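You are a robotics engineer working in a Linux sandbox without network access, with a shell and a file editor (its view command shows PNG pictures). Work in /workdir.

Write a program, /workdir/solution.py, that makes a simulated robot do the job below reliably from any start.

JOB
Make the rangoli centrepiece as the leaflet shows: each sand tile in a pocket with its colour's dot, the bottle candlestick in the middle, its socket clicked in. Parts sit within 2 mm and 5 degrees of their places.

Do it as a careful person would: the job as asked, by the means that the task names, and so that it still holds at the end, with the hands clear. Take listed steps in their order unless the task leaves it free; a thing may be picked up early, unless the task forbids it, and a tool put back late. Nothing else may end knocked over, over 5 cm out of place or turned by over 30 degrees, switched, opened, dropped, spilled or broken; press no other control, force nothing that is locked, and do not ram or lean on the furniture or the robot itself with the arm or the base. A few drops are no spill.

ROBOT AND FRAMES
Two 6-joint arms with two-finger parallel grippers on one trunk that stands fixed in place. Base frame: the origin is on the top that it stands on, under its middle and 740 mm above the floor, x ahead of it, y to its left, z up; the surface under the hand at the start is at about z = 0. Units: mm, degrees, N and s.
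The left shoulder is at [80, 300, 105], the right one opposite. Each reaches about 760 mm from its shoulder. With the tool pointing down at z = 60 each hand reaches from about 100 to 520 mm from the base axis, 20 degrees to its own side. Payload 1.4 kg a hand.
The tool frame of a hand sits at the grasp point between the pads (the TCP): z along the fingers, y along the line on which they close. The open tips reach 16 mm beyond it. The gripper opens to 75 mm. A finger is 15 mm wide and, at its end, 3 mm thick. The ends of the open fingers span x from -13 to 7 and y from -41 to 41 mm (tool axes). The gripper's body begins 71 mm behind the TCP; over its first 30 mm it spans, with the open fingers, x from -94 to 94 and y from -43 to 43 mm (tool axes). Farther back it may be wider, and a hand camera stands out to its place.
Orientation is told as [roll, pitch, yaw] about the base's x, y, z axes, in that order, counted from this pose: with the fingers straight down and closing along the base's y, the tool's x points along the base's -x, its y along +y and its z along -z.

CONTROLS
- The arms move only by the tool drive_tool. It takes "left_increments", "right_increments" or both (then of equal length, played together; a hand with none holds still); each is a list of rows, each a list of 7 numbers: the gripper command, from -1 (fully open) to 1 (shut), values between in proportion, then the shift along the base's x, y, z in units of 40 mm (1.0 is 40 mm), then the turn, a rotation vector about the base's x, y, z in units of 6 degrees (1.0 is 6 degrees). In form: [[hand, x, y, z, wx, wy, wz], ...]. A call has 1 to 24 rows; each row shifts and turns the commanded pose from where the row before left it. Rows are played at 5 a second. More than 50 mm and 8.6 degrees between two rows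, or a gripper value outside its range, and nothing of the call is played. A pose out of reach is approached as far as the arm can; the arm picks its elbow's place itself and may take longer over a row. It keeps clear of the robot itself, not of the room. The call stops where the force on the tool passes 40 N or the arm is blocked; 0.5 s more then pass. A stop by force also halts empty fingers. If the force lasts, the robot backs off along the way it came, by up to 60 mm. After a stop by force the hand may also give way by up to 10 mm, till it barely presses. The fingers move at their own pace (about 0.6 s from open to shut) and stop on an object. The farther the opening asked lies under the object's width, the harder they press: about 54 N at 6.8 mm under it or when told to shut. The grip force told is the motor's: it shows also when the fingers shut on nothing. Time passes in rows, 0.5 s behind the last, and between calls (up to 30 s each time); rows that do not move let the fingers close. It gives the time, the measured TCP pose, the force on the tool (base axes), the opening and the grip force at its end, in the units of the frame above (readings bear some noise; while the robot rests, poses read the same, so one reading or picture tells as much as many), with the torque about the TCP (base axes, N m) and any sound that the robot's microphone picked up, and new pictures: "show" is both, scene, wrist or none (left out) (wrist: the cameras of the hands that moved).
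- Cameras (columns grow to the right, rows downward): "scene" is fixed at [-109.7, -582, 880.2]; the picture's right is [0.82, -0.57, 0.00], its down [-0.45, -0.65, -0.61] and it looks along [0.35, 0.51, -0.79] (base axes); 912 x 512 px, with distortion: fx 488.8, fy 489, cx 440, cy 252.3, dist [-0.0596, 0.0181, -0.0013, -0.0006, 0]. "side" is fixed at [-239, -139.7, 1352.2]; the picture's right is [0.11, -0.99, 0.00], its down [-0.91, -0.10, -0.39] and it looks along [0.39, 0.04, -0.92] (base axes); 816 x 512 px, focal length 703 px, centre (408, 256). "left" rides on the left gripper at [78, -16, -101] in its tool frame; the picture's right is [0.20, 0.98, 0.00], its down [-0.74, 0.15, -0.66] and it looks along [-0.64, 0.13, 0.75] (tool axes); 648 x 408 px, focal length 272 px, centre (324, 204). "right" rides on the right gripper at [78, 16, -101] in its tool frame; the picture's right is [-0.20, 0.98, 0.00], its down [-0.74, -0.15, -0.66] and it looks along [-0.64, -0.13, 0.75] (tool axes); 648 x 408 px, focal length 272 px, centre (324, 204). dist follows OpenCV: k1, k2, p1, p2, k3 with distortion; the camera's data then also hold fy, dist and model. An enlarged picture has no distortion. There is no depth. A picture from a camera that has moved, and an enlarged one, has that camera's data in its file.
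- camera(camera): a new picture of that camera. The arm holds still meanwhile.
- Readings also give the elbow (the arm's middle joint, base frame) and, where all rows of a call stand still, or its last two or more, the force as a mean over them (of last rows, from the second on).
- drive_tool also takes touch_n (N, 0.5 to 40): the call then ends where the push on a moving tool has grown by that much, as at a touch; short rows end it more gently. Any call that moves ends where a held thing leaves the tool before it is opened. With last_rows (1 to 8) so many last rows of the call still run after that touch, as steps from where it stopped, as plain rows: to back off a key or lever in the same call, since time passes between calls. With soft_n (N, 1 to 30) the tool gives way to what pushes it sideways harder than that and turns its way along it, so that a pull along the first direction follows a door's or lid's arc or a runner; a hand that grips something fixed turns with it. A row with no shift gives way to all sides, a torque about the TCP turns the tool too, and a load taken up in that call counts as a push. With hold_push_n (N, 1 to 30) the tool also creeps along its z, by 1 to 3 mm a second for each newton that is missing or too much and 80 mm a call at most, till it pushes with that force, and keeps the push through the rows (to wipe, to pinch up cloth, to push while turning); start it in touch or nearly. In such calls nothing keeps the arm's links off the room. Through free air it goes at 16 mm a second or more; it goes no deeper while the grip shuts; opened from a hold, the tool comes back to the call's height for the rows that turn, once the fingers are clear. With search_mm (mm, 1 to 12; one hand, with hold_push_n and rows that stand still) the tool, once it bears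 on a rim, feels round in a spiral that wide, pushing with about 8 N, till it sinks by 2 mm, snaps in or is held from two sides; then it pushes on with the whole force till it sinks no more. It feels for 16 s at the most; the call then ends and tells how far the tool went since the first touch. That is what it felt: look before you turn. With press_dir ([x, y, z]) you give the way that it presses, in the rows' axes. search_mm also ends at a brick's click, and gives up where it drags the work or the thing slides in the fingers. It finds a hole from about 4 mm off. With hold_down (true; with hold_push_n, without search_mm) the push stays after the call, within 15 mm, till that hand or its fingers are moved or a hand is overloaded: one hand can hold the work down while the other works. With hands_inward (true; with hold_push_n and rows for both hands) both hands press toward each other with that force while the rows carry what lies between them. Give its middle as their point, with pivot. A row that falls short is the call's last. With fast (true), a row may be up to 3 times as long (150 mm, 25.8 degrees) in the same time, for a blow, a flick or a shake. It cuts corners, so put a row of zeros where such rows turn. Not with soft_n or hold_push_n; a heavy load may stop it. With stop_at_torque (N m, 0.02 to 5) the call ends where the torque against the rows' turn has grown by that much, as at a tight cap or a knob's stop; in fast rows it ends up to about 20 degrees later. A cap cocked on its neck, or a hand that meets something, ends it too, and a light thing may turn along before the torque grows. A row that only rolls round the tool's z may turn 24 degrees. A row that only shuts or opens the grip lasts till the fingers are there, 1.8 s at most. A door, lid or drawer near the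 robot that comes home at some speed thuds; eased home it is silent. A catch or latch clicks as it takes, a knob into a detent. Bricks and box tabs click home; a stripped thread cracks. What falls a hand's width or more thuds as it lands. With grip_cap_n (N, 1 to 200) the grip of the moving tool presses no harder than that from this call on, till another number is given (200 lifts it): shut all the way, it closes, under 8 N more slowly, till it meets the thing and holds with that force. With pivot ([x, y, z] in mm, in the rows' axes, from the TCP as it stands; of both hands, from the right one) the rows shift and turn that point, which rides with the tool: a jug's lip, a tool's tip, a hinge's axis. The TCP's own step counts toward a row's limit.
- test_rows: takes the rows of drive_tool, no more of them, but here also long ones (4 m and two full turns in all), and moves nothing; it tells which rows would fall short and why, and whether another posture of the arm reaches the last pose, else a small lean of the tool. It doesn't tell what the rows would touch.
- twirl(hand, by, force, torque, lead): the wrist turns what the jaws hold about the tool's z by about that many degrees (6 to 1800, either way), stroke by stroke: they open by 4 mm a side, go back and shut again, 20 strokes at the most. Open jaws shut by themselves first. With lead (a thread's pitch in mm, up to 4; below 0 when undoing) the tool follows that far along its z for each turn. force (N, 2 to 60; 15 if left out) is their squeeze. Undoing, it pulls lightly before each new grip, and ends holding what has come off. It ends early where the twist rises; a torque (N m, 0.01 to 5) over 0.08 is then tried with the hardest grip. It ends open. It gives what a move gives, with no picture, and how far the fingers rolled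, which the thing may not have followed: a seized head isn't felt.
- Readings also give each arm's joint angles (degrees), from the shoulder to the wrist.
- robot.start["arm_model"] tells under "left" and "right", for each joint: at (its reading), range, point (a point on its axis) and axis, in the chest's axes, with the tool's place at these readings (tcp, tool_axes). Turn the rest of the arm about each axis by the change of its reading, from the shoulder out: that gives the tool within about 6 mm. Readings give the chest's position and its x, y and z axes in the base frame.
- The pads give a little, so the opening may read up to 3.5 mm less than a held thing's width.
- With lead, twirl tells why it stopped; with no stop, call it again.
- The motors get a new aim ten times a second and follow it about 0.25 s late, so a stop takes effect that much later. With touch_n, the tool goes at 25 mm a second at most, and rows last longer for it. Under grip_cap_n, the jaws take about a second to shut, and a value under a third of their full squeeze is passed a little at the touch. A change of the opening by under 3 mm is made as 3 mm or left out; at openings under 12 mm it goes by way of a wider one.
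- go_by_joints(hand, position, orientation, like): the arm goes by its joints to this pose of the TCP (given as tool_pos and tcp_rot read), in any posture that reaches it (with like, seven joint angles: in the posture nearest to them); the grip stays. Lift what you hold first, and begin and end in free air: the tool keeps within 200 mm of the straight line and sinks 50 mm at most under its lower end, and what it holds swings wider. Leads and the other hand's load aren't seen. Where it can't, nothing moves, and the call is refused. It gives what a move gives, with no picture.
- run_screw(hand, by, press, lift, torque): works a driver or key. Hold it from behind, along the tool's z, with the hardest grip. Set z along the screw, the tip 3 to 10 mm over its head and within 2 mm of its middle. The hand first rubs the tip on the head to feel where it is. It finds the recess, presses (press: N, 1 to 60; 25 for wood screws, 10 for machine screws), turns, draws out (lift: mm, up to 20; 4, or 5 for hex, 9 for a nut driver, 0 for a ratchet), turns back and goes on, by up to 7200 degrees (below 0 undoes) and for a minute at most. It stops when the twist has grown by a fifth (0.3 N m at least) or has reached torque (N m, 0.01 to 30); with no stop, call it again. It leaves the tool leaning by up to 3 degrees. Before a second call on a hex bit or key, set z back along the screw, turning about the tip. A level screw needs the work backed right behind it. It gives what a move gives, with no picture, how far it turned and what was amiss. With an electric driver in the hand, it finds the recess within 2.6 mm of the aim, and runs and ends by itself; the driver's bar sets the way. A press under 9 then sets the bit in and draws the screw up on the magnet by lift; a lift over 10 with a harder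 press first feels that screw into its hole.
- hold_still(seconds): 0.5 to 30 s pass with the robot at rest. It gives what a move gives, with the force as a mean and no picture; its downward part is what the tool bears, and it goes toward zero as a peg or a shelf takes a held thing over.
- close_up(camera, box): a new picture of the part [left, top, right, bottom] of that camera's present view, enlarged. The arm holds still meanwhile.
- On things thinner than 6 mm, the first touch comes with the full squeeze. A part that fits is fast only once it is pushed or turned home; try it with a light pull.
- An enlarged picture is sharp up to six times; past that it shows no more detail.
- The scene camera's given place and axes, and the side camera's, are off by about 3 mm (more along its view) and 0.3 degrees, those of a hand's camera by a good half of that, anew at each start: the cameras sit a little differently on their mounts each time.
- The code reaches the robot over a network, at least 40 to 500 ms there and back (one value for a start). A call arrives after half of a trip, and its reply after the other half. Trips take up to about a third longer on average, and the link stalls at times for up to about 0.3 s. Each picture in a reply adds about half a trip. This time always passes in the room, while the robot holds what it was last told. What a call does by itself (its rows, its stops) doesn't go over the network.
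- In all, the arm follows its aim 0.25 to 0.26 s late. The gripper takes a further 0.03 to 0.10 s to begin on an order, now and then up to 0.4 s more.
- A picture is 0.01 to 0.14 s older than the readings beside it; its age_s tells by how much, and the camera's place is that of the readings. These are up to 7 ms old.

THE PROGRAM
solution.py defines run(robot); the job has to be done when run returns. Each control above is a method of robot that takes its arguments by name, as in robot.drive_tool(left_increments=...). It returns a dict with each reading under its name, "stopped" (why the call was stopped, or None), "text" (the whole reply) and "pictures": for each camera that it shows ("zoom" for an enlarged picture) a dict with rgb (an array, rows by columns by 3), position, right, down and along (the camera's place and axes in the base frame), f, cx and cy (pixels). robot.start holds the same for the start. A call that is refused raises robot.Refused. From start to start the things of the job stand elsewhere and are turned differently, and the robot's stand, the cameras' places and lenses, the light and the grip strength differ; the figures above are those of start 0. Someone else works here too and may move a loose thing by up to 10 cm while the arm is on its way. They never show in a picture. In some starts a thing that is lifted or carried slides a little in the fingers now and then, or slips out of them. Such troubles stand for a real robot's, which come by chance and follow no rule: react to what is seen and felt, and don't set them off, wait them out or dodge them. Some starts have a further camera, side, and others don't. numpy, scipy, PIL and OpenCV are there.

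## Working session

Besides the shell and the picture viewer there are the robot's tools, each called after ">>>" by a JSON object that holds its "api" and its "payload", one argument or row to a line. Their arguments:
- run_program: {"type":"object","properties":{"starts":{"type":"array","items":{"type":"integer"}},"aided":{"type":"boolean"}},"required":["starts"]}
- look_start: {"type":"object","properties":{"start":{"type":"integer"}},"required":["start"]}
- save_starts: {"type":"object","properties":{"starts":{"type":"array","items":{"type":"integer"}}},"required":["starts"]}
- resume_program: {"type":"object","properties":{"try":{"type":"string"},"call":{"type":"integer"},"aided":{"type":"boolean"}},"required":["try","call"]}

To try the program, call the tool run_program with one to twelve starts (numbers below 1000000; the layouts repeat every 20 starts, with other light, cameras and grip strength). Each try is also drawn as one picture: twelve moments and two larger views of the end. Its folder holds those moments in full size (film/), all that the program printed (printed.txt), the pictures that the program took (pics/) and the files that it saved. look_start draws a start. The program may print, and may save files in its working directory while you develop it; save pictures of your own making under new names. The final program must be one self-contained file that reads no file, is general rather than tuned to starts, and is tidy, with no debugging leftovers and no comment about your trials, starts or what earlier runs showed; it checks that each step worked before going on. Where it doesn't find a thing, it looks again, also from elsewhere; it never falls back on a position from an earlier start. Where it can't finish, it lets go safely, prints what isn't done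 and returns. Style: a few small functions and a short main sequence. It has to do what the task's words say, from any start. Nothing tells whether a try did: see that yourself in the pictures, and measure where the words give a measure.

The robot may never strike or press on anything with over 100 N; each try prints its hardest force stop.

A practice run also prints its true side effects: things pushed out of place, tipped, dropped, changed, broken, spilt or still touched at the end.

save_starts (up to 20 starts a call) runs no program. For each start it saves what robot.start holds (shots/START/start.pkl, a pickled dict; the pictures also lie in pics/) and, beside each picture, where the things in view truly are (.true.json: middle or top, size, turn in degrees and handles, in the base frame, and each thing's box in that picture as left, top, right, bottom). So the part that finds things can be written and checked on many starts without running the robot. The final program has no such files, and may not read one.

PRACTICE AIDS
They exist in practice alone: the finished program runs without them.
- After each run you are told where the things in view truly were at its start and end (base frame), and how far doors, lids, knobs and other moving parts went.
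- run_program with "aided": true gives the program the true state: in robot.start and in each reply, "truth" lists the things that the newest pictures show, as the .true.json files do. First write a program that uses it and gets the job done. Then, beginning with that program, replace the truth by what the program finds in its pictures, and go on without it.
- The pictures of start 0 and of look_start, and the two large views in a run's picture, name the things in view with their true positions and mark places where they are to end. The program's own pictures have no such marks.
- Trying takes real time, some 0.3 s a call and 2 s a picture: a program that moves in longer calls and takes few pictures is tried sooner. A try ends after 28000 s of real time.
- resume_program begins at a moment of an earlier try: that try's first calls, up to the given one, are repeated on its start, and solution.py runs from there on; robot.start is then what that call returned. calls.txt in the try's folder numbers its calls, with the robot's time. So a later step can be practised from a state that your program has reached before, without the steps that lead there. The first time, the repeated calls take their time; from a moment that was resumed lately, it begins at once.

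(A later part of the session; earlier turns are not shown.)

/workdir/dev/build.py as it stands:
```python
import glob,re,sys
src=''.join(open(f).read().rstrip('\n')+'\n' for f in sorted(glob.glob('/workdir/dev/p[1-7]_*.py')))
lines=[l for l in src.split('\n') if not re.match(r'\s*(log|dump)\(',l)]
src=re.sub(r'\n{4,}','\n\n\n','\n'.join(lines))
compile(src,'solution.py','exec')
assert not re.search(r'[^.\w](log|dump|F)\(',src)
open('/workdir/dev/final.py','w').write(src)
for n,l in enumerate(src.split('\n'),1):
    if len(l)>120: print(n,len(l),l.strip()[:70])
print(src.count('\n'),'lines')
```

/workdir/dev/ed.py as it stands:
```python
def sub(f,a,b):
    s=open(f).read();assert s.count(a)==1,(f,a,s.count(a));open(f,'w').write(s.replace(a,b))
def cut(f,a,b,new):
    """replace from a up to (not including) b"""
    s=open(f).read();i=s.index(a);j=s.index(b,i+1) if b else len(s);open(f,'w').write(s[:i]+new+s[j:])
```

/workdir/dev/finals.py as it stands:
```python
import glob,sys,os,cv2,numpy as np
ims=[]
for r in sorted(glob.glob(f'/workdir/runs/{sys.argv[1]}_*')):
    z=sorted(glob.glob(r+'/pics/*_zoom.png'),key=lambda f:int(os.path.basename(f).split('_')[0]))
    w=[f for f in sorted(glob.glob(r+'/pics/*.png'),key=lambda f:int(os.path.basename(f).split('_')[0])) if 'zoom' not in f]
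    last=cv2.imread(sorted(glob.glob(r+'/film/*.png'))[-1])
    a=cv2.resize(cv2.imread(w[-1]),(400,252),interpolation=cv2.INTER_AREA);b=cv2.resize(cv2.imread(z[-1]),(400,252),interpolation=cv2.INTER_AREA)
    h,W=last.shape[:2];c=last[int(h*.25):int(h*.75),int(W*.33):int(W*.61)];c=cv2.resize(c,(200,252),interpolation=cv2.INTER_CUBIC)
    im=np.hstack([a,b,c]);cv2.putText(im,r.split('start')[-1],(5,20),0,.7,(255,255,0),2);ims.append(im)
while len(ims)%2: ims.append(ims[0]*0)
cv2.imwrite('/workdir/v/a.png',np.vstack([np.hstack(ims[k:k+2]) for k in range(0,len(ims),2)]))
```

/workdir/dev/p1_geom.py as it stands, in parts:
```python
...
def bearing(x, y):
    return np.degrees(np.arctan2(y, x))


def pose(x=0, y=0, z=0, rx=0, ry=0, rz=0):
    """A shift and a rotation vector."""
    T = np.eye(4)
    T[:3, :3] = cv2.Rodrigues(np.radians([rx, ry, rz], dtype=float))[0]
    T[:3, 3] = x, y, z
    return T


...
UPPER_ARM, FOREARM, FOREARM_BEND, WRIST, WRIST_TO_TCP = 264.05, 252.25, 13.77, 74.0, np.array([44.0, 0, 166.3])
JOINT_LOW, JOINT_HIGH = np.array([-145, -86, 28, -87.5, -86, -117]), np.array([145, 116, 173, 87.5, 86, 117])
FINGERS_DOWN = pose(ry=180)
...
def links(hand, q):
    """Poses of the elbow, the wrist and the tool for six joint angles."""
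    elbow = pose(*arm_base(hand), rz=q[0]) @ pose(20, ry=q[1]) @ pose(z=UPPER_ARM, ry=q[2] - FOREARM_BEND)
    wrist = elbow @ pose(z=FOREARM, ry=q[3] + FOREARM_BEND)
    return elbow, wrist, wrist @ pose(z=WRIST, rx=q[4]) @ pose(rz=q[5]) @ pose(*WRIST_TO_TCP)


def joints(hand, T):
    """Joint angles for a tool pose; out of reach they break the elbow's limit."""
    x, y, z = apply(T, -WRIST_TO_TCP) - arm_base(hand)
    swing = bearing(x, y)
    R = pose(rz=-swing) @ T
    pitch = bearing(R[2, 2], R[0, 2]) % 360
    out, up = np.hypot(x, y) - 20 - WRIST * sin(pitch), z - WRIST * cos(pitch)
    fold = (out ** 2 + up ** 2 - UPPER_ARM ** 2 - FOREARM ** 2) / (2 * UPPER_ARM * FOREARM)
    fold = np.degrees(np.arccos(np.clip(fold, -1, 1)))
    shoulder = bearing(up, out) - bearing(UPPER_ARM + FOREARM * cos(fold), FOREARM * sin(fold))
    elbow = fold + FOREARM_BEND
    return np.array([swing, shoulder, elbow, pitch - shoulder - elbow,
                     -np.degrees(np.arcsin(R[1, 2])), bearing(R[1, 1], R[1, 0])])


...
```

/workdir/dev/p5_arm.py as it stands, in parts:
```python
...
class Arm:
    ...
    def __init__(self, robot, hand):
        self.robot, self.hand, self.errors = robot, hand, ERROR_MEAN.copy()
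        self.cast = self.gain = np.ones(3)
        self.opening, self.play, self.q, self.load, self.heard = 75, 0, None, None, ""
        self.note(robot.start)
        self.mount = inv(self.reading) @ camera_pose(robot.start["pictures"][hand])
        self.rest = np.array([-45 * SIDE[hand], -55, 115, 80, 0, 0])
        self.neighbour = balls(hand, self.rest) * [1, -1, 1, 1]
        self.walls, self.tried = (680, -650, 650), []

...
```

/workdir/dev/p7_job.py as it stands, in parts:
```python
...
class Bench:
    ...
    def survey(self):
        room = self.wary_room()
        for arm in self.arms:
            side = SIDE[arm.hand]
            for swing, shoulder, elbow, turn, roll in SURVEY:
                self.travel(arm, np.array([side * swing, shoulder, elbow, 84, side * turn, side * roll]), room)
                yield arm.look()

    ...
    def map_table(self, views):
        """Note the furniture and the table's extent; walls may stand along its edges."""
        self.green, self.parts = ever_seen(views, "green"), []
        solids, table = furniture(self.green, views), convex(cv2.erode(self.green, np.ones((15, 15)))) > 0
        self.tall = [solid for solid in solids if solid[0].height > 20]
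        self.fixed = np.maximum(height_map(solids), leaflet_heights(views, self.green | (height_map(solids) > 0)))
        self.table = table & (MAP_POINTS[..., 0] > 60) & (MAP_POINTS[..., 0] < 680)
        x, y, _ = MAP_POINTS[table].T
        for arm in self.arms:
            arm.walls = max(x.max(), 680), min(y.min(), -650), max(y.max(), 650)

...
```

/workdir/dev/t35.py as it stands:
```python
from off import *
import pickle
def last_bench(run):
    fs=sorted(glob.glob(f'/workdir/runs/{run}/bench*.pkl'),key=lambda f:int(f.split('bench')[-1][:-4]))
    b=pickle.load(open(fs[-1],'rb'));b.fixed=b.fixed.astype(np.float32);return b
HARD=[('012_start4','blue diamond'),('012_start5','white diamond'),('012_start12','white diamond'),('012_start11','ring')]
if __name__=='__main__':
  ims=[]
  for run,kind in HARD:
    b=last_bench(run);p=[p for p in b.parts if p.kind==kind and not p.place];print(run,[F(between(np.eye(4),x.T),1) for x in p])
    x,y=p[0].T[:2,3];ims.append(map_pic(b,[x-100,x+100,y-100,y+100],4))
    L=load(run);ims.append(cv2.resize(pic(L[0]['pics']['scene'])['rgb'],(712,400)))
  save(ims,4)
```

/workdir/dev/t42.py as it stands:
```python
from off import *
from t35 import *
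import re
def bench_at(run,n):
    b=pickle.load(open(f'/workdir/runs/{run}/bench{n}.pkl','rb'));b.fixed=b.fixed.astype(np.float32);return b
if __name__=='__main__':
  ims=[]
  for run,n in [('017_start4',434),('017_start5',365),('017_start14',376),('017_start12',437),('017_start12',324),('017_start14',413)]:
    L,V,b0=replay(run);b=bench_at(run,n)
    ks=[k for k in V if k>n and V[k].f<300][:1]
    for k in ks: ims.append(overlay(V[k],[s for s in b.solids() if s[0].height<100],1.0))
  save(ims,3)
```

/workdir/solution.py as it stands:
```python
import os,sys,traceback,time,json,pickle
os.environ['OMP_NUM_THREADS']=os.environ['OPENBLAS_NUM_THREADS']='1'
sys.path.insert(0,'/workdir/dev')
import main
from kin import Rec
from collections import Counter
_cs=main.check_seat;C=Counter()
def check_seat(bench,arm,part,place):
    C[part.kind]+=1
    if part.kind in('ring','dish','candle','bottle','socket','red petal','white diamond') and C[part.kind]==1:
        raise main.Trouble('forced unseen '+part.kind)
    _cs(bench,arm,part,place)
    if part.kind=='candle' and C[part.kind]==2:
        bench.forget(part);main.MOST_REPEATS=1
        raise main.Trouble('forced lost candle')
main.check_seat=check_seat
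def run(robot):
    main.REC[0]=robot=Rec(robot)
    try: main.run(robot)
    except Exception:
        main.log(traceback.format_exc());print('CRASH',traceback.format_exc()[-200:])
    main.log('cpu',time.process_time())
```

```bash
cd /workdir/dev; python - <<'E'
from ed import *
sub('p7_job.py',"arm.walls = max(x.max(), 680), min(y.min(), -650), max(y.max(), 650)","arm.walls = max(x.max(), NEAREST_WALLS[0]), min(y.min(), NEAREST_WALLS[1]), max(y.max(), NEAREST_WALLS[2])")
E
python - <<'E'
from ed import *
sub('p7_job.py',"""        for arm in self.arms:
            arm.walls = max(x.max(), NEAREST_WALLS[0]), min(y.min(), NEAREST_WALLS[1]), max(y.max(), NEAREST_WALLS[2])""","""        for arm in self.arms:
            arm.walls = max(x.max(), 680), min(y.min(), -540), max(y.max(), 540)""")
sub('p5_arm.py',"(680, -650, 650)","(680, -540, 540)")
sub('p1_geom.py','''    swing = bearing(x, y)
    R = pose(rz=-swing) @ T
''','''    ahead = 1 if abs(bearing(x, y)) < 120 else -1
    swing = bearing(ahead * x, ahead * y)
    R = pose(rz=-swing) @ T
''')
sub('p1_geom.py',"out, up = np.hypot(x, y) - 20","out, up = ahead * np.hypot(x, y) - 20")
sub('p1_geom.py',"np.array([-145, -86, 28, -87.5, -86, -117]), np.array([145, 116, 173, 87.5, 86, 117])","np.array([-118, -86, 28, -87.5, -86, -117]), np.array([118, 116, 173, 87.5, 86, 117])")
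E
python - <<'E'
from off import *
rng=np.random.default_rng(0);bad=0;n=0
for _ in range(20000):
    q=rng.uniform(JOINT_LOW,JOINT_HIGH);q[0]=rng.uniform(-59,59)
    if not 0<q[1:4].sum()<360: continue
    n+=1;bad+=np.abs((joints('right',links('right',q)[2])-q+180)%360-180).max()>.01
print(n,bad)
print(joints('right',links('right',np.array([44.4,-66.1,96.5,71.5,-6.2,42.9]))[2]))
# swings used so far
import re
m=0
for f in glob.glob('/workdir/runs/0[23]*/notes.txt'):
    for l in open(f):
        if ' MOVE ' in l:
            for g in re.findall(r'\[(-?\d+), -?\d+, -?\d+, -?\d+, -?\d+, -?\d+\]',l): m=max(m,abs(int(g)))
print('largest swing',m)
E
cat mc.py | head -40; tail -12 /workdir/runs/036_start901/notes.txt | cut -c1-120; grep -B3 "something has" /workdir/runs/036_start901/notes.txt | cut -c1-150
```

```text
18017 0
[ 44.4 -66.1  96.5  71.5  -6.2  42.9]
largest swing 83
"""offline: shuffle parts and plan the whole job"""
from t42 import *
import time,sys,copy
def first_bench(run):
    f=sorted(glob.glob(f'/workdir/runs/{run}/bench*.pkl'),key=lambda f:int(f.split('bench')[-1][:-4]))
    for g in f:
        b=bench_at(run,int(g.split('bench')[-1][:-4]))
        if len(b.parts)==17: return b
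def shuffle(b,rng,p=.5):
    for part in b.parts:
        if part.place or rng.random()>p: continue
        H=cv2.dilate(b.heights([part]),disc(3))
        for _ in range(200):
            T=pose(*(part.T[:2,3]+rng.uniform(-80,80,2)),rz=rng.uniform(0,360));sk=SHAPES[part.kind].skin*[1,1,0]
            h=H[cells(apply(T,np.vstack([sk,sk*.7,sk*.4])))];r=min(norm(T[:2,3]-arm_base(a.hand)[:2]) for a in b.arms)
            if np.ptp(h)==0 and h[0] in(0,6) and 105<r<470 and T[0,3]>130 and b.table[cells(T[:3,3])]:
                part.T=pose(z=h[0])@T;break
def simulate(b,name):
    t=time.time();out=[]
    for a in b.arms: a.q=a.rest;a.tried=[];a.load=None
    for form in STEPS:
        while places:=[p for p in b.open_places() if p.kind.endswith(form)]:
            try:
                if len(out)>40: raise Trouble('LOOP')
                m=b.plan(places);arm,part=m.arm,m.part;arm.opening=m.grasp.opening
                for o in b.arms:
                    if o is not arm and abs(o.q-o.rest).max()>5: route(o,o.rest,Room(b.heights()));o.q=o.rest
                route(arm,arm.angles(m.start@m.grasp.T@STANDOFF),Room(b.heights()))
                b.forget(part);arm.load=part;part.held=inv(m.grasp.T);arm.width=m.grasp.width;arm.q=arm.angles(pose(z=LIFT)@m.start@m.grasp.T)
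                route(arm,arm.angles(pose(z=m.place.slide+LIFT if m.place else LIFT)@m.goal@m.grasp.T),Room(b.heights()))
                arm.load=None;arm.q=arm.angles(m.goal@m.grasp.T@STANDOFF);part.T=m.goal;part.place=m.place;b.parts.append(part)
                if not m.place or m.price>17: out.append(f"{form_of(part.kind)[:2]}{'' if m.place else '*' if m.grasp.exact else '~'}{'' if part.kind.endswith(form) else '!'}{m.price:.0f}")
            except Trouble as e:
                out.append('FAIL '+str(e)+str([F(p.T[:2,3],0) for p in b.parts if not p.place and p.kind.endswith(form)]));b.arms[0].load=b.arms[1].load=None
                pickle.dump(b,open(f'fail_{name}.pkl','wb'));print(name,round(time.time()-t),*out,flush=True);return
    print(name,round(time.time()-t),*out,flush=True)
if __name__=='__main__':
    runs=sorted(r for r in os.listdir('../runs') if r.startswith('018'))
    for seed in range(int(sys.argv[1]),int(sys.argv[2])):
        b=first_bench(runs[seed%len(runs)]);shuffle(b,np.random.default_rng(seed));simulate(b,f'{seed}')
[908] search ['candle'] [202, -558, 0]
[910] search ['candle'] [224, -2, 0]
[914] search ['candle'] [522, -128, 0]
[918] search ['candle'] [208, -242, 0]
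[920] search ['candle'] [524, -50, 0]
[967] search ['candle'] [324, -538, 0]
[969] search ['candle'] [384, -304, 0]
[972] search ['candle'] [178, 172, 0]
[975] search ['candle'] [290, -236, 0]
[978] search ['candle'] [132, -48, 0]
[981] TROUBLE not found: candle 
[984] cpu 201.361404931
[800] search ['candle'] [196, 194, 0]
[804] MOVE candle right [221, 247, 6] -> home [243, -112, 170] 4.2 7 [74, 47, 54, 42, -2, 2] [42, -19, 98, 66, -10, -9]
[809] gone candle [221, 247, 6]
[809] TROUBLE something has been moved 
```

```bash
cd /workdir/dev; grep -n "def bench_at" -A14 t42.py | cut -c1-160; python build.py; cp final.py ../solution.py; python -m pyflakes ../solution.py 2>&1 | head
```

```text
4:def bench_at(run,n):
5-    b=pickle.load(open(f'/workdir/runs/{run}/bench{n}.pkl','rb'));b.fixed=b.fixed.astype(np.float32);return b
6-if __name__=='__main__':
7-  ims=[]
8-  for run,n in [('017_start4',434),('017_start5',365),('017_start14',376),('017_start12',437),('017_start12',324),('017_start14',413)]:
9-    L,V,b0=replay(run);b=bench_at(run,n)
10-    ks=[k for k in V if k>n and V[k].f<300][:1]
11-    for k in ks: ims.append(overlay(V[k],[s for s in b.solids() if s[0].height<100],1.0))
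12-  save(ims,3)
1472 lines
python3.13: No module named pyflakes
```

>>> {"api": "run_program", "payload": {
  "starts": [4000,4001,4002,4004,4005,4006,4007,4008,4009,4017,4018,4019]
}}

```text
start 4000: the program ran to its end; ended at 968 s after 571 calls; force stops 0; side effects: none; picture: runs/037_start4000/film.png
truly, at the start (base frame, mm): rangoli slate middle [241.0, -96.0, 10.0], turned 93.0 degrees; red petal tile middle [257.0, 219.0, 15.0], turned -8.0 degrees; yellow petal tile middle [336.0, 154.0, 15.0], turned 28.0 degrees; red petal tile middle [441.0, 219.0, 15.0], turned 9.0 degrees; yellow petal tile middle [288.0, 96.0, 15.0], turned -10.0 degrees; red petal tile middle [320.0, 281.0, 15.0], turned -29.0 degrees; yellow petal tile middle [441.0, 103.0, 15.0], turned -8.0 degrees; blue diamond tile middle [362.0, 92.0, 15.0], turned 179.0 degrees; white diamond tile middle [189.0, 199.0, 9.0], turned 113.0 degrees; blue diamond tile middle [441.0, 161.0, 15.0], turned 6.0 degrees; white diamond tile middle [257.0, 161.0, 15.0], turned 3.0 degrees; blue diamond tile middle [179.0, 269.0, 9.0], turned -105.0 degrees; white diamond tile middle [419.0, 271.0, 15.0], turned -8.0 degrees; striped stubby bottle middle [344.0, -362.0, 81.0], turned -106.0 degrees; orange neck ring middle [471.0, -424.0, 6.0], turned -1.0 degrees; drip dish middle [224.0, -480.0, 12.0], turned 138.0 degrees
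truly, at the end (base frame, mm): rangoli slate middle [241.0, -96.0, 10.0], turned 93.0 degrees; red petal tile middle [273.0, -34.0, 23.0], turned 64.0 degrees; yellow petal tile middle [311.0, -93.0, 23.0], turned 3.0 degrees; red petal tile middle [171.0, -100.0, 23.0], turned -177.0 degrees; yellow petal tile middle [210.0, -159.0, 23.0], turned -117.0 degrees; red petal tile middle [279.0, -155.0, 23.0], turned -57.0 degrees; yellow petal tile middle [202.0, -38.0, 23.0], turned 123.0 degrees; blue diamond tile middle [162.0, -148.0, 23.0], turned -147.0 degrees; white diamond tile middle [246.0, -191.0, 23.0], turned 93.0 degrees; blue diamond tile middle [236.0, -1.0, 23.0], turned -86.0 degrees; white diamond tile middle [321.0, -44.0, 23.0], turned 33.0 degrees; blue diamond tile middle [326.0, -139.0, 23.0], turned 153.0 degrees; white diamond tile middle [156.0, -54.0, 23.0], turned -27.0 degrees; striped stubby bottle middle [242.0, -97.0, 89.0], turned -42.0 degrees; orange neck ring middle [242.0, -96.0, 128.0], turned 63.0 degrees; drip dish middle [242.0, -97.0, 174.0], turned -159.0 degrees
Trouble: something has been moved
Trouble: the red petal cannot be made out in the fingers
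Trouble: the red petal is not where it was
Trouble: the white diamond needs another grasp

start 4001: the program ran to its end; ended at 1336 s after 590 calls; force stops 0; side effects: none; picture: runs/037_start4001/film.png
truly, at the start (base frame, mm): rangoli slate middle [244.0, -106.0, 10.0], turned 88.0 degrees; red petal tile middle [180.0, 122.0, 9.0], turned -98.0 degrees; yellow petal tile middle [349.0, 161.0, 15.0], turned 172.0 degrees; red petal tile middle [441.0, 219.0, 15.0], turned 9.0 degrees; yellow petal tile middle [266.0, 115.0, 15.0], turned 127.0 degrees; red petal tile middle [349.0, 277.0, 15.0], turned 9.0 degrees; yellow petal tile middle [412.0, 92.0, 15.0], turned -124.0 degrees; blue diamond tile middle [339.0, 78.0, 15.0], turned -173.0 degrees; white diamond tile middle [257.0, 277.0, 15.0], turned 6.0 degrees; blue diamond tile middle [470.0, 7.0, 9.0], turned 100.0 degrees; white diamond tile middle [194.0, 193.0, 9.0], turned 60.0 degrees; blue diamond tile middle [349.0, 219.0, 15.0], turned 6.0 degrees; white diamond tile middle [441.0, 277.0, 15.0], turned -4.0 degrees; striped stubby bottle middle [497.0, -390.0, 75.0], turned -123.0 degrees; orange neck ring middle [266.0, -357.0, 12.0], turned 23.0 degrees; drip dish middle [230.0, -464.0, 12.0], turned -165.0 degrees
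truly, at the end (base frame, mm): rangoli slate middle [244.0, -106.0, 10.0], turned 88.0 degrees; red petal tile middle [281.0, -47.0, 23.0], turned 58.0 degrees; yellow petal tile middle [314.0, -109.0, 23.0], turned -2.0 degrees; red petal tile middle [277.0, -168.0, 23.0], turned -62.0 degrees; yellow petal tile middle [211.0, -44.0, 23.0], turned 118.0 degrees; red petal tile middle [174.0, -103.0, 23.0], turned 178.0 degrees; yellow petal tile middle [207.0, -165.0, 23.0], turned -122.0 degrees; blue diamond tile middle [324.0, -156.0, 23.0], turned -32.0 degrees; white diamond tile middle [164.0, -55.0, 23.0], turned -32.0 degrees; blue diamond tile middle [160.0, -150.0, 23.0], turned 28.0 degrees; white diamond tile middle [240.0, -202.0, 23.0], turned -92.0 degrees; blue diamond tile middle [248.0, -11.0, 23.0], turned -92.0 degrees; white diamond tile middle [328.0, -61.0, 23.0], turned 28.0 degrees; striped stubby bottle middle [244.0, -106.0, 89.0], turned -66.0 degrees; orange neck ring middle [245.0, -106.0, 128.0], turned 93.0 degrees; drip dish middle [245.0, -106.0, 174.0], turned -123.0 degrees

start 4002: the program ran to its end; ended at 1091 s after 581 calls; force stops 0; side effects: none; picture: runs/037_start4002/film.png
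truly, at the start (base frame, mm): rangoli slate middle [369.0, -57.0, 10.0], turned 85.0 degrees; red petal tile middle [264.0, 263.0, 15.0], turned -8.0 degrees; yellow petal tile middle [356.0, 204.0, 15.0], turned 172.0 degrees; red petal tile middle [448.0, 261.0, 15.0], turned 9.0 degrees; yellow petal tile middle [264.0, 147.0, 15.0], turned 176.0 degrees; red petal tile middle [357.0, 320.0, 15.0], turned 9.0 degrees; yellow petal tile middle [448.0, 145.0, 15.0], turned -8.0 degrees; blue diamond tile middle [194.0, 65.0, 9.0], turned 86.0 degrees; white diamond tile middle [265.0, 321.0, 15.0], turned 6.0 degrees; blue diamond tile middle [448.0, 203.0, 15.0], turned 6.0 degrees; white diamond tile middle [201.0, 177.0, 9.0], turned 119.0 degrees; blue diamond tile middle [356.0, 262.0, 15.0], turned 6.0 degrees; white diamond tile middle [449.0, 319.0, 15.0], turned -4.0 degrees; striped stubby bottle middle [425.0, -289.0, 81.0], turned -90.0 degrees; orange neck ring middle [324.0, -277.0, 12.0], turned -21.0 degrees; drip dish middle [304.0, -401.0, 12.0], turned -90.0 degrees
truly, at the end (base frame, mm): rangoli slate middle [369.0, -57.0, 10.0], turned 85.0 degrees; red petal tile middle [409.0, 1.0, 23.0], turned 55.0 degrees; yellow petal tile middle [328.0, -114.0, 23.0], turned -125.0 degrees; red petal tile middle [299.0, -50.0, 23.0], turned 175.0 degrees; yellow petal tile middle [340.0, 7.0, 23.0], turned 115.0 degrees; red petal tile middle [399.0, -120.0, 23.0], turned -65.0 degrees; yellow petal tile middle [439.0, -63.0, 23.0], turned -5.0 degrees; blue diamond tile middle [282.0, -97.0, 23.0], turned 25.0 degrees; white diamond tile middle [291.0, -2.0, 23.0], turned -35.0 degrees; blue diamond tile middle [447.0, -111.0, 23.0], turned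 -35.0 degrees; white diamond tile middle [361.0, -152.0, 23.0], turned 85.0 degrees; blue diamond tile middle [377.0, 38.0, 23.0], turned -95.0 degrees; white diamond tile middle [456.0, -17.0, 23.0], turned 25.0 degrees; striped stubby bottle middle [369.0, -56.0, 89.0], turned -49.0 degrees; orange neck ring middle [369.0, -57.0, 128.0], turned -26.0 degrees; drip dish middle [370.0, -56.0, 174.0], turned 25.0 degrees
Trouble: the white diamond is not where it was

start 4004: the program ran to its end; ended at 1078 s after 586 calls; force stops 0; side effects: none; picture: runs/037_start4004/film.png
truly, at the start (base frame, mm): rangoli slate middle [269.0, -104.0, 10.0], turned -86.0 degrees; red petal tile middle [257.0, 214.0, 15.0], turned -4.0 degrees; yellow petal tile middle [353.0, 162.0, 15.0], turned 176.0 degrees; red petal tile middle [441.0, 226.0, 15.0], turned 13.0 degrees; yellow petal tile middle [265.0, 98.0, 15.0], turned 180.0 degrees; red petal tile middle [345.0, 278.0, 15.0], turned 13.0 degrees; yellow petal tile middle [448.0, 110.0, 15.0], turned -4.0 degrees; blue diamond tile middle [357.0, 104.0, 15.0], turned 7.0 degrees; white diamond tile middle [253.0, 272.0, 15.0], turned 10.0 degrees; blue diamond tile middle [515.0, 279.0, 9.0], turned 58.0 degrees; white diamond tile middle [261.0, 156.0, 15.0], turned 7.0 degrees; blue diamond tile middle [349.0, 220.0, 15.0], turned 10.0 degrees; white diamond tile middle [437.0, 284.0, 15.0], turned 0.0 degrees; striped stubby bottle middle [498.0, -389.0, 75.0], turned 41.0 degrees; orange neck ring middle [371.0, -342.0, 12.0], turned 1.0 degrees; drip dish middle [335.0, -439.0, 12.0], turned 38.0 degrees
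truly, at the end (base frame, mm): rangoli slate middle [269.0, -104.0, 10.0], turned -86.0 degrees; red petal tile middle [230.0, -45.0, 23.0], turned 124.0 degrees; yellow petal tile middle [300.0, -41.0, 23.0], turned 64.0 degrees; red petal tile middle [339.0, -99.0, 23.0], turned 4.0 degrees; yellow petal tile middle [200.0, -108.0, 23.0], turned -176.0 degrees; red petal tile middle [238.0, -166.0, 23.0], turned -116.0 degrees; yellow petal tile middle [308.0, -162.0, 23.0], turned -56.0 degrees; blue diamond tile middle [348.0, -51.0, 23.0], turned 34.0 degrees; white diamond tile middle [190.0, -157.0, 23.0], turned -146.0 degrees; blue diamond tile middle [276.0, -198.0, 23.0], turned -86.0 degrees; white diamond tile middle [263.0, -8.0, 23.0], turned -86.0 degrees; blue diamond tile middle [184.0, -62.0, 23.0], turned -26.0 degrees; white diamond tile middle [354.0, -146.0, 23.0], turned -26.0 degrees; striped stubby bottle middle [269.0, -103.0, 89.0], turned 105.0 degrees; orange neck ring middle [269.0, -104.0, 128.0], turned 51.0 degrees; drip dish middle [270.0, -103.0, 174.0], turned 118.0 degrees

start 4005: the program ran to its end; ended at 1024 s after 633 calls; force stops 0; side effects: none; picture: runs/037_start4005/film.png
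truly, at the start (base frame, mm): rangoli slate middle [342.0, -46.0, 10.0], turned -90.0 degrees; red petal tile middle [257.0, 269.0, 15.0], turned -8.0 degrees; yellow petal tile middle [265.0, 332.0, 15.0], turned 83.0 degrees; red petal tile middle [458.0, 308.0, 15.0], turned -54.0 degrees; yellow petal tile middle [257.0, 153.0, 15.0], turned 176.0 degrees; red petal tile middle [363.0, 325.0, 15.0], turned 99.0 degrees; yellow petal tile middle [441.0, 153.0, 15.0], turned -8.0 degrees; blue diamond tile middle [349.0, 153.0, 15.0], turned 3.0 degrees; white diamond tile middle [191.0, 231.0, 9.0], turned -122.0 degrees; blue diamond tile middle [441.0, 211.0, 15.0], turned 6.0 degrees; white diamond tile middle [175.0, 166.0, 9.0], turned -76.0 degrees; blue diamond tile middle [349.0, 269.0, 15.0], turned 6.0 degrees; white diamond tile middle [519.0, 199.0, 9.0], turned 91.0 degrees; striped stubby bottle middle [345.0, -267.0, 81.0], turned -71.0 degrees; orange neck ring middle [228.0, -316.0, 12.0], turned 61.0 degrees; drip dish middle [277.0, -422.0, 12.0], turned 138.0 degrees
truly, at the end (base frame, mm): rangoli slate middle [342.0, -46.0, 10.0], turned -90.0 degrees; red petal tile middle [307.0, -106.0, 23.0], turned -120.0 degrees; yellow petal tile middle [272.0, -45.0, 23.0], turned -180.0 degrees; red petal tile middle [412.0, -46.0, 23.0], turned 0.0 degrees; yellow petal tile middle [376.0, 15.0, 23.0], turned 60.0 degrees; red petal tile middle [307.0, 16.0, 23.0], turned 120.0 degrees; yellow petal tile middle [377.0, -106.0, 23.0], turned -60.0 degrees; blue diamond tile middle [259.0, 2.0, 23.0], turned -30.0 degrees; white diamond tile middle [260.0, -93.0, 23.0], turned -150.0 degrees; blue diamond tile middle [342.0, -140.0, 23.0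], turned -90.0 degrees; white diamond tile middle [342.0, 49.0, 23.0], turned -90.0 degrees; blue diamond tile middle [424.0, 2.0, 23.0], turned 30.0 degrees; white diamond tile middle [424.0, -94.0, 23.0], turned -30.0 degrees; striped stubby bottle middle [342.0, -46.0, 89.0], turned -26.0 degrees; orange neck ring middle [342.0, -46.0, 128.0], turned 151.0 degrees; drip dish middle [342.0, -46.0, 174.0], turned -178.0 degrees
Trouble: something has been moved

start 4006: the program ran to its end; ended at 1038 s after 567 calls; force stops 0; side effects: none; picture: runs/037_start4006/film.png
truly, at the start (base frame, mm): rangoli slate middle [288.0, -57.0, 10.0], turned -96.0 degrees; red petal tile middle [259.0, 264.0, 15.0], turned -10.0 degrees; yellow petal tile middle [338.0, 190.0, 15.0], turned 6.0 degrees; red petal tile middle [443.0, 258.0, 15.0], turned 7.0 degrees; yellow petal tile middle [255.0, 148.0, 15.0], turned 174.0 degrees; red petal tile middle [353.0, 319.0, 15.0], turned 7.0 degrees; yellow petal tile middle [457.0, 124.0, 15.0], turned 6.0 degrees; blue diamond tile middle [332.0, 128.0, 15.0], turned 148.0 degrees; white diamond tile middle [261.0, 322.0, 15.0], turned 4.0 degrees; blue diamond tile middle [441.0, 200.0, 15.0], turned 4.0 degrees; white diamond tile middle [257.0, 206.0, 15.0], turned 1.0 degrees; blue diamond tile middle [351.0, 261.0, 15.0], turned 4.0 degrees; white diamond tile middle [445.0, 316.0, 15.0], turned -6.0 degrees; striped stubby bottle middle [341.0, -342.0, 81.0], turned 90.0 degrees; orange neck ring middle [245.0, -301.0, 12.0], turned -33.0 degrees; drip dish middle [473.0, -371.0, 6.0], turned 128.0 degrees
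truly, at the end (base frame, mm): rangoli slate middle [288.0, -57.0, 10.0], turned -96.0 degrees; red petal tile middle [248.0, -114.0, 23.0], turned -125.0 degrees; yellow petal tile middle [329.0, 0.0, 23.0], turned 54.0 degrees; red petal tile middle [259.0, 6.0, 23.0], turned 114.0 degrees; yellow petal tile middle [219.0, -51.0, 23.0], turned 175.0 degrees; red petal tile middle [358.0, -64.0, 23.0], turned -5.0 degrees; yellow petal tile middle [317.0, -121.0, 23.0], turned -66.0 degrees; blue diamond tile middle [279.0, -152.0, 23.0], turned 84.0 degrees; white diamond tile middle [202.0, -96.0, 23.0], turned -155.0 degrees; blue diamond tile middle [211.0, -2.0, 23.0], turned -36.0 degrees; white diamond tile middle [298.0, 37.0, 23.0], turned -95.0 degrees; blue diamond tile middle [374.0, -18.0, 23.0], turned 24.0 degrees; white diamond tile middle [365.0, -113.0, 23.0], turned -35.0 degrees; striped stubby bottle middle [289.0, -57.0, 89.0], turned 159.0 degrees; orange neck ring middle [289.0, -58.0, 128.0], turned 49.0 degrees; drip dish middle [289.0, -57.0, 174.0], turned -164.0 degrees

start 4007: the program ran to its end; ended at 1179 s after 609 calls; force stops 0; side effects: none; picture: runs/037_start4007/film.png
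truly, at the start (base frame, mm): rangoli slate middle [322.0, -228.0, 10.0], turned -89.0 degrees; red petal tile middle [257.0, 119.0, 15.0], turned -8.0 degrees; yellow petal tile middle [349.0, 61.0, 15.0], turned 172.0 degrees; red petal tile middle [441.0, 119.0, 15.0], turned 9.0 degrees; yellow petal tile middle [238.0, -19.0, 15.0], turned 174.0 degrees; red petal tile middle [349.0, 177.0, 15.0], turned 9.0 degrees; yellow petal tile middle [441.0, 3.0, 15.0], turned -8.0 degrees; blue diamond tile middle [349.0, 3.0, 15.0], turned 3.0 degrees; white diamond tile middle [257.0, 177.0, 15.0], turned 6.0 degrees; blue diamond tile middle [486.0, -75.0, 9.0], turned 133.0 degrees; white diamond tile middle [264.0, 36.0, 15.0], turned 120.0 degrees; blue diamond tile middle [349.0, 119.0, 15.0], turned 6.0 degrees; white diamond tile middle [441.0, 177.0, 15.0], turned -4.0 degrees; striped stubby bottle middle [516.0, -509.0, 75.0], turned -118.0 degrees; orange neck ring middle [233.0, -486.0, 12.0], turned 133.0 degrees; drip dish middle [250.0, -586.0, 12.0], turned -92.0 degrees
truly, at the end (base frame, mm): rangoli slate middle [322.0, -228.0, 10.0], turned -89.0 degrees; red petal tile middle [286.0, -168.0, 23.0], turned 120.0 degrees; yellow petal tile middle [252.0, -229.0, 23.0], turned -179.0 degrees; red petal tile middle [392.0, -227.0, 23.0], turned 1.0 degrees; yellow petal tile middle [356.0, -167.0, 23.0], turned 61.0 degrees; red petal tile middle [288.0, -289.0, 23.0], turned -120.0 degrees; yellow petal tile middle [358.0, -289.0, 23.0], turned -59.0 degrees; blue diamond tile middle [323.0, -323.0, 23.0], turned -89.0 degrees; white diamond tile middle [405.0, -275.0, 23.0], turned -29.0 degrees; blue diamond tile middle [403.0, -180.0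, 23.0], turned -149.0 degrees; white diamond tile middle [240.0, -277.0, 23.0], turned 31.0 degrees; blue diamond tile middle [239.0, -182.0, 23.0], turned -30.0 degrees; white diamond tile middle [321.0, -134.0, 23.0], turned -90.0 degrees; striped stubby bottle middle [322.0, -229.0, 89.0], turned -71.0 degrees; orange neck ring middle [322.0, -229.0, 128.0], turned 165.0 degrees; drip dish middle [323.0, -228.0, 174.0], turned -60.0 degrees

start 4008: the program ran to its end; ended at 1089 s after 564 calls; force stops 0; side effects: none; picture: runs/037_start4008/film.png
truly, at the start (base frame, mm): rangoli slate middle [275.0, -218.0, 10.0], turned 87.0 degrees; red petal tile middle [257.0, 119.0, 15.0], turned -8.0 degrees; yellow petal tile middle [349.0, 61.0, 15.0], turned 172.0 degrees; red petal tile middle [447.0, 140.0, 15.0], turned 89.0 degrees; yellow petal tile middle [265.0, 10.0, 15.0], turned 22.0 degrees; red petal tile middle [337.0, 134.0, 15.0], turned -83.0 degrees; yellow petal tile middle [427.0, -2.0, 15.0], turned 75.0 degrees; blue diamond tile middle [473.0, -100.0, 9.0], turned -174.0 degrees; white diamond tile middle [235.0, 181.0, 15.0], turned 94.0 degrees; blue diamond tile middle [441.0, 61.0, 15.0], turned 6.0 degrees; white diamond tile middle [257.0, 61.0, 15.0], turned 3.0 degrees; blue diamond tile middle [347.0, 9.0, 15.0], turned 29.0 degrees; white diamond tile middle [144.0, 84.0, 9.0], turned -103.0 degrees; striped stubby bottle middle [379.0, -501.0, 81.0], turned -24.0 degrees; orange neck ring middle [262.0, -458.0, 12.0], turned -92.0 degrees; drip dish middle [303.0, -587.0, 12.0], turned -75.0 degrees
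truly, at the end (base frame, mm): rangoli slate middle [275.0, -218.0, 10.0], turned 87.0 degrees; red petal tile middle [206.0, -214.0, 23.0], turned 177.0 degrees; yellow petal tile middle [236.0, -277.0, 23.0], turned -123.0 degrees; red petal tile middle [307.0, -281.0, 23.0], turned -64.0 degrees; yellow petal tile middle [345.0, -222.0, 23.0], turned -3.0 degrees; red petal tile middle [314.0, -160.0, 23.0], turned 57.0 degrees; yellow petal tile middle [244.0, -156.0, 23.0], turned 117.0 degrees; blue diamond tile middle [282.0, -124.0, 23.0], turned -94.0 degrees; white diamond tile middle [269.0, -313.0, 23.0], turned 86.0 degrees; blue diamond tile middle [190.0, -261.0, 23.0], turned -154.0 degrees; white diamond tile middle [360.0, -176.0, 23.0], turned 26.0 degrees; blue diamond tile middle [355.0, -271.0, 23.0], turned -33.0 degrees; white diamond tile middle [196.0, -166.0, 23.0], turned 146.0 degrees; striped stubby bottle middle [275.0, -219.0, 89.0], turned 31.0 degrees; orange neck ring middle [276.0, -218.0, 128.0], turned 9.0 degrees; drip dish middle [276.0, -219.0, 174.0], turned 11.0 degrees

start 4009: the program ran to its end; ended at 1547 s after 757 calls; force stops 0; side effects: none; picture: runs/037_start4009/film.png
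truly, at the start (base frame, mm): rangoli slate middle [290.0, -115.0, 10.0], turned -87.0 degrees; red petal tile middle [238.0, 224.0, 15.0], turned -22.0 degrees; yellow petal tile middle [349.0, 161.0, 15.0], turned 172.0 degrees; red petal tile middle [467.0, 212.0, 15.0], turned 136.0 degrees; yellow petal tile middle [257.0, 103.0, 15.0], turned 176.0 degrees; red petal tile middle [349.0, 277.0, 15.0], turned 9.0 degrees; yellow petal tile middle [430.0, 96.0, 15.0], turned 35.0 degrees; blue diamond tile middle [349.0, 103.0, 15.0], turned 3.0 degrees; white diamond tile middle [257.0, 277.0, 15.0], turned 6.0 degrees; blue diamond tile middle [471.0, -2.0, 9.0], turned 147.0 degrees; white diamond tile middle [257.0, 161.0, 15.0], turned 3.0 degrees; blue diamond tile middle [321.0, 216.0, 15.0], turned 54.0 degrees; white diamond tile middle [441.0, 277.0, 15.0], turned -4.0 degrees; striped stubby bottle middle [387.0, -409.0, 81.0], turned -28.0 degrees; orange neck ring middle [223.0, -379.0, 12.0], turned -26.0 degrees; drip dish middle [294.0, -480.0, 12.0], turned -179.0 degrees
truly, at the end (base frame, mm): rangoli slate middle [333.0, -163.0, 10.0], turned -86.0 degrees; red petal tile middle [302.0, -225.0, 23.0], turned -116.0 degrees; yellow petal tile middle [263.0, -167.0, 23.0], turned -176.0 degrees; red petal tile middle [294.0, -105.0, 23.0], turned 124.0 degrees; yellow petal tile middle [364.0, -100.0, 23.0], turned 64.0 degrees; red petal tile middle [403.0, -159.0, 23.0], turned 4.0 degrees; yellow petal tile middle [372.0, -221.0, 23.0], turned -56.0 degrees; blue diamond tile middle [248.0, -121.0, 23.0], turned -26.0 degrees; white diamond tile middle [327.0, -68.0, 23.0], turned -87.0 degrees; blue diamond tile middle [412.0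, -111.0, 23.0], turned -147.0 degrees; white diamond tile middle [254.0, -215.0, 23.0], turned 34.0 degrees; blue diamond tile middle [339.0, -258.0, 23.0], turned -86.0 degrees; white diamond tile middle [418.0, -206.0, 23.0], turned -26.0 degrees; striped stubby bottle middle [333.0, -163.0, 89.0], turned 24.0 degrees; orange neck ring middle [333.0, -164.0, 128.0], turned -7.0 degrees; drip dish middle [333.0, -164.0, 174.0], turned -99.0 degrees
Trouble: the slate has not stood still

start 4017: the program ran to its end; ended at 1018 s after 577 calls; force stops 0; side effects: none; picture: runs/037_start4017/film.png
truly, at the start (base frame, mm): rangoli slate middle [231.0, 91.0, 10.0], turned 87.0 degrees; red petal tile middle [222.0, 411.0, 15.0], turned -2.0 degrees; yellow petal tile middle [320.0, 363.0, 15.0], turned 178.0 degrees; red petal tile middle [405.0, 430.0, 15.0], turned 15.0 degrees; yellow petal tile middle [234.0, 296.0, 15.0], turned -178.0 degrees; red petal tile middle [308.0, 478.0, 15.0], turned 15.0 degrees; yellow petal tile middle [417.0, 314.0, 15.0], turned -2.0 degrees; blue diamond tile middle [325.0, 305.0, 15.0], turned 9.0 degrees; white diamond tile middle [207.0, 472.0, 15.0], turned -23.0 degrees; blue diamond tile middle [411.0, 372.0, 15.0], turned 12.0 degrees; white diamond tile middle [228.0, 354.0, 15.0], turned 9.0 degrees; blue diamond tile middle [314.0, 421.0, 15.0], turned 12.0 degrees; white diamond tile middle [489.0, 206.0, 9.0], turned -93.0 degrees; striped stubby bottle middle [311.0, -134.0, 81.0], turned -87.0 degrees; orange neck ring middle [470.0, -192.0, 6.0], turned 77.0 degrees; drip dish middle [197.0, -255.0, 12.0], turned -87.0 degrees
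truly, at the end (base frame, mm): rangoli slate middle [231.0, 91.0, 10.0], turned 87.0 degrees; red petal tile middle [263.0, 30.0, 23.0], turned -63.0 degrees; yellow petal tile middle [200.0, 154.0, 23.0], turned 117.0 degrees; red petal tile middle [161.0, 96.0, 23.0], turned 177.0 degrees; yellow petal tile middle [194.0, 33.0, 23.0], turned -123.0 degrees; red petal tile middle [270.0, 150.0, 23.0], turned 57.0 degrees; yellow petal tile middle [301.0, 87.0, 23.0], turned -3.0 degrees; blue diamond tile middle [236.0, 187.0, 23.0], turned -93.0 degrees; white diamond tile middle [152.0, 143.0, 23.0], turned -33.0 degrees; blue diamond tile middle [146.0, 48.0, 23.0], turned -153.0 degrees; white diamond tile middle [227.0, -3.0, 23.0], turned -93.0 degrees; blue diamond tile middle [311.0, 40.0, 23.0], turned -33.0 degrees; white diamond tile middle [316.0, 135.0, 23.0], turned 27.0 degrees; striped stubby bottle middle [232.0, 91.0, 89.0], turned -46.0 degrees; orange neck ring middle [232.0, 91.0, 128.0], turned 132.0 degrees; drip dish middle [232.0, 91.0, 174.0], turned -46.0 degrees

start 4018: the program ran to its end; ended at 909 s after 527 calls; force stops 0; side effects: none; picture: runs/037_start4018/film.png
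truly, at the start (base frame, mm): rangoli slate middle [236.0, -20.0, 10.0], turned 0.0 degrees; red petal tile middle [257.0, 319.0, 15.0], turned -8.0 degrees; yellow petal tile middle [349.0, 261.0, 15.0], turned 172.0 degrees; red petal tile middle [441.0, 319.0, 15.0], turned 9.0 degrees; yellow petal tile middle [258.0, 183.0, 15.0], turned 159.0 degrees; red petal tile middle [349.0, 377.0, 15.0], turned 9.0 degrees; yellow petal tile middle [441.0, 203.0, 15.0], turned -8.0 degrees; blue diamond tile middle [358.0, 190.0, 15.0], turned -112.0 degrees; white diamond tile middle [257.0, 377.0, 15.0], turned 6.0 degrees; blue diamond tile middle [441.0, 261.0, 15.0], turned 6.0 degrees; white diamond tile middle [192.0, 156.0, 9.0], turned 107.0 degrees; blue diamond tile middle [349.0, 319.0, 15.0], turned 6.0 degrees; white diamond tile middle [422.0, 376.0, 15.0], turned 176.0 degrees; striped stubby bottle middle [365.0, -251.0, 81.0], turned -101.0 degrees; orange neck ring middle [495.0, -343.0, 6.0], turned 171.0 degrees; drip dish middle [224.0, -272.0, 12.0], turned 58.0 degrees
truly, at the end (base frame, mm): rangoli slate middle [236.0, -20.0, 10.0], turned 0.0 degrees; red petal tile middle [176.0, -54.0, 23.0], turned -151.0 degrees; yellow petal tile middle [298.0, 15.0, 23.0], turned 30.0 degrees; red petal tile middle [237.0, 50.0, 23.0], turned 90.0 degrees; yellow petal tile middle [176.0, 16.0, 23.0], turned 150.0 degrees; red petal tile middle [297.0, -55.0, 23.0], turned -30.0 degrees; yellow petal tile middle [236.0, -90.0, 23.0], turned -90.0 degrees; blue diamond tile middle [189.0, -102.0, 23.0], turned -120.0 degrees; white diamond tile middle [285.0, 62.0, 23.0], turned -120.0 degrees; blue diamond tile middle [331.0, -20.0, 23.0],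 turned 0.0 degrees; white diamond tile middle [284.0, -103.0, 23.0], turned 119.0 degrees; blue diamond tile middle [190.0, 63.0, 23.0], turned -60.0 degrees; white diamond tile middle [142.0, -20.0, 23.0], turned 180.0 degrees; striped stubby bottle middle [237.0, -20.0, 89.0], turned -56.0 degrees; orange neck ring middle [237.0, -21.0, 128.0], turned -129.0 degrees; drip dish middle [237.0, -20.0, 174.0], turned 164.0 degrees

start 4019: the program ran to its end; ended at 1261 s after 594 calls; force stops 0; side effects: none; picture: runs/037_start4019/film.png
truly, at the start (base frame, mm): rangoli slate middle [314.0, 1.0, 10.0], turned -93.0 degrees; red petal tile middle [275.0, 326.0, 15.0], turned -137.0 degrees; yellow petal tile middle [353.0, 269.0, 15.0], turned 172.0 degrees; red petal tile middle [374.0, 215.0, 15.0], turned -7.0 degrees; yellow petal tile middle [262.0, 211.0, 15.0], turned 176.0 degrees; red petal tile middle [360.0, 378.0, 15.0], turned -161.0 degrees; yellow petal tile middle [446.0, 211.0, 15.0], turned -8.0 degrees; blue diamond tile middle [493.0, 117.0, 9.0], turned 96.0 degrees; white diamond tile middle [190.0, 356.0, 9.0], turned -118.0 degrees; blue diamond tile middle [445.0, 269.0, 15.0], turned 6.0 degrees; white diamond tile middle [261.0, 269.0, 15.0], turned 3.0 degrees; blue diamond tile middle [193.0, 222.0, 9.0], turned 92.0 degrees; white diamond tile middle [437.0, 393.0, 15.0], turned 161.0 degrees; striped stubby bottle middle [370.0, -245.0, 81.0], turned -104.0 degrees; orange neck ring middle [487.0, -265.0, 6.0], turned -3.0 degrees; drip dish middle [215.0, -278.0, 12.0], turned 41.0 degrees
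truly, at the end (base frame, mm): rangoli slate middle [314.0, 1.0, 10.0], turned -93.0 degrees; red petal tile middle [384.0, -3.0, 23.0], turned -3.0 degrees; yellow petal tile middle [352.0, 60.0, 23.0], turned 57.0 degrees; red petal tile middle [275.0, -57.0, 23.0], turned -123.0 degrees; yellow petal tile middle [244.0, 5.0, 23.0], turned 176.0 degrees; red petal tile middle [282.0, 64.0, 23.0], turned 117.0 degrees; yellow petal tile middle [345.0, -62.0, 23.0], turned -63.0 degrees; blue diamond tile middle [398.0, 43.0, 23.0], turned -153.0 degrees; white diamond tile middle [393.0, -51.0, 23.0], turned 147.0 degrees; blue diamond tile middle [234.0, 54.0, 23.0], turned -34.0 degrees; white diamond tile middle [319.0, 96.0, 23.0], turned 87.0 degrees; blue diamond tile middle [308.0, -94.0, 23.0], turned 86.0 degrees; white diamond tile middle [229.0, -42.0, 23.0], turned 26.0 degrees; striped stubby bottle middle [314.0, 1.0, 89.0], turned -63.0 degrees; orange neck ring middle [314.0, 1.0, 128.0], turned 51.0 degrees; drip dish middle [315.0, 1.0, 174.0], turned 126.0 degrees
Trouble: something has been moved
```

```bash
cd /workdir; python dev/finals.py 037; ls runs/037_start4009 | head
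```

```text
calls.txt
film
film.png
pics
printed.txt
solution.py
```

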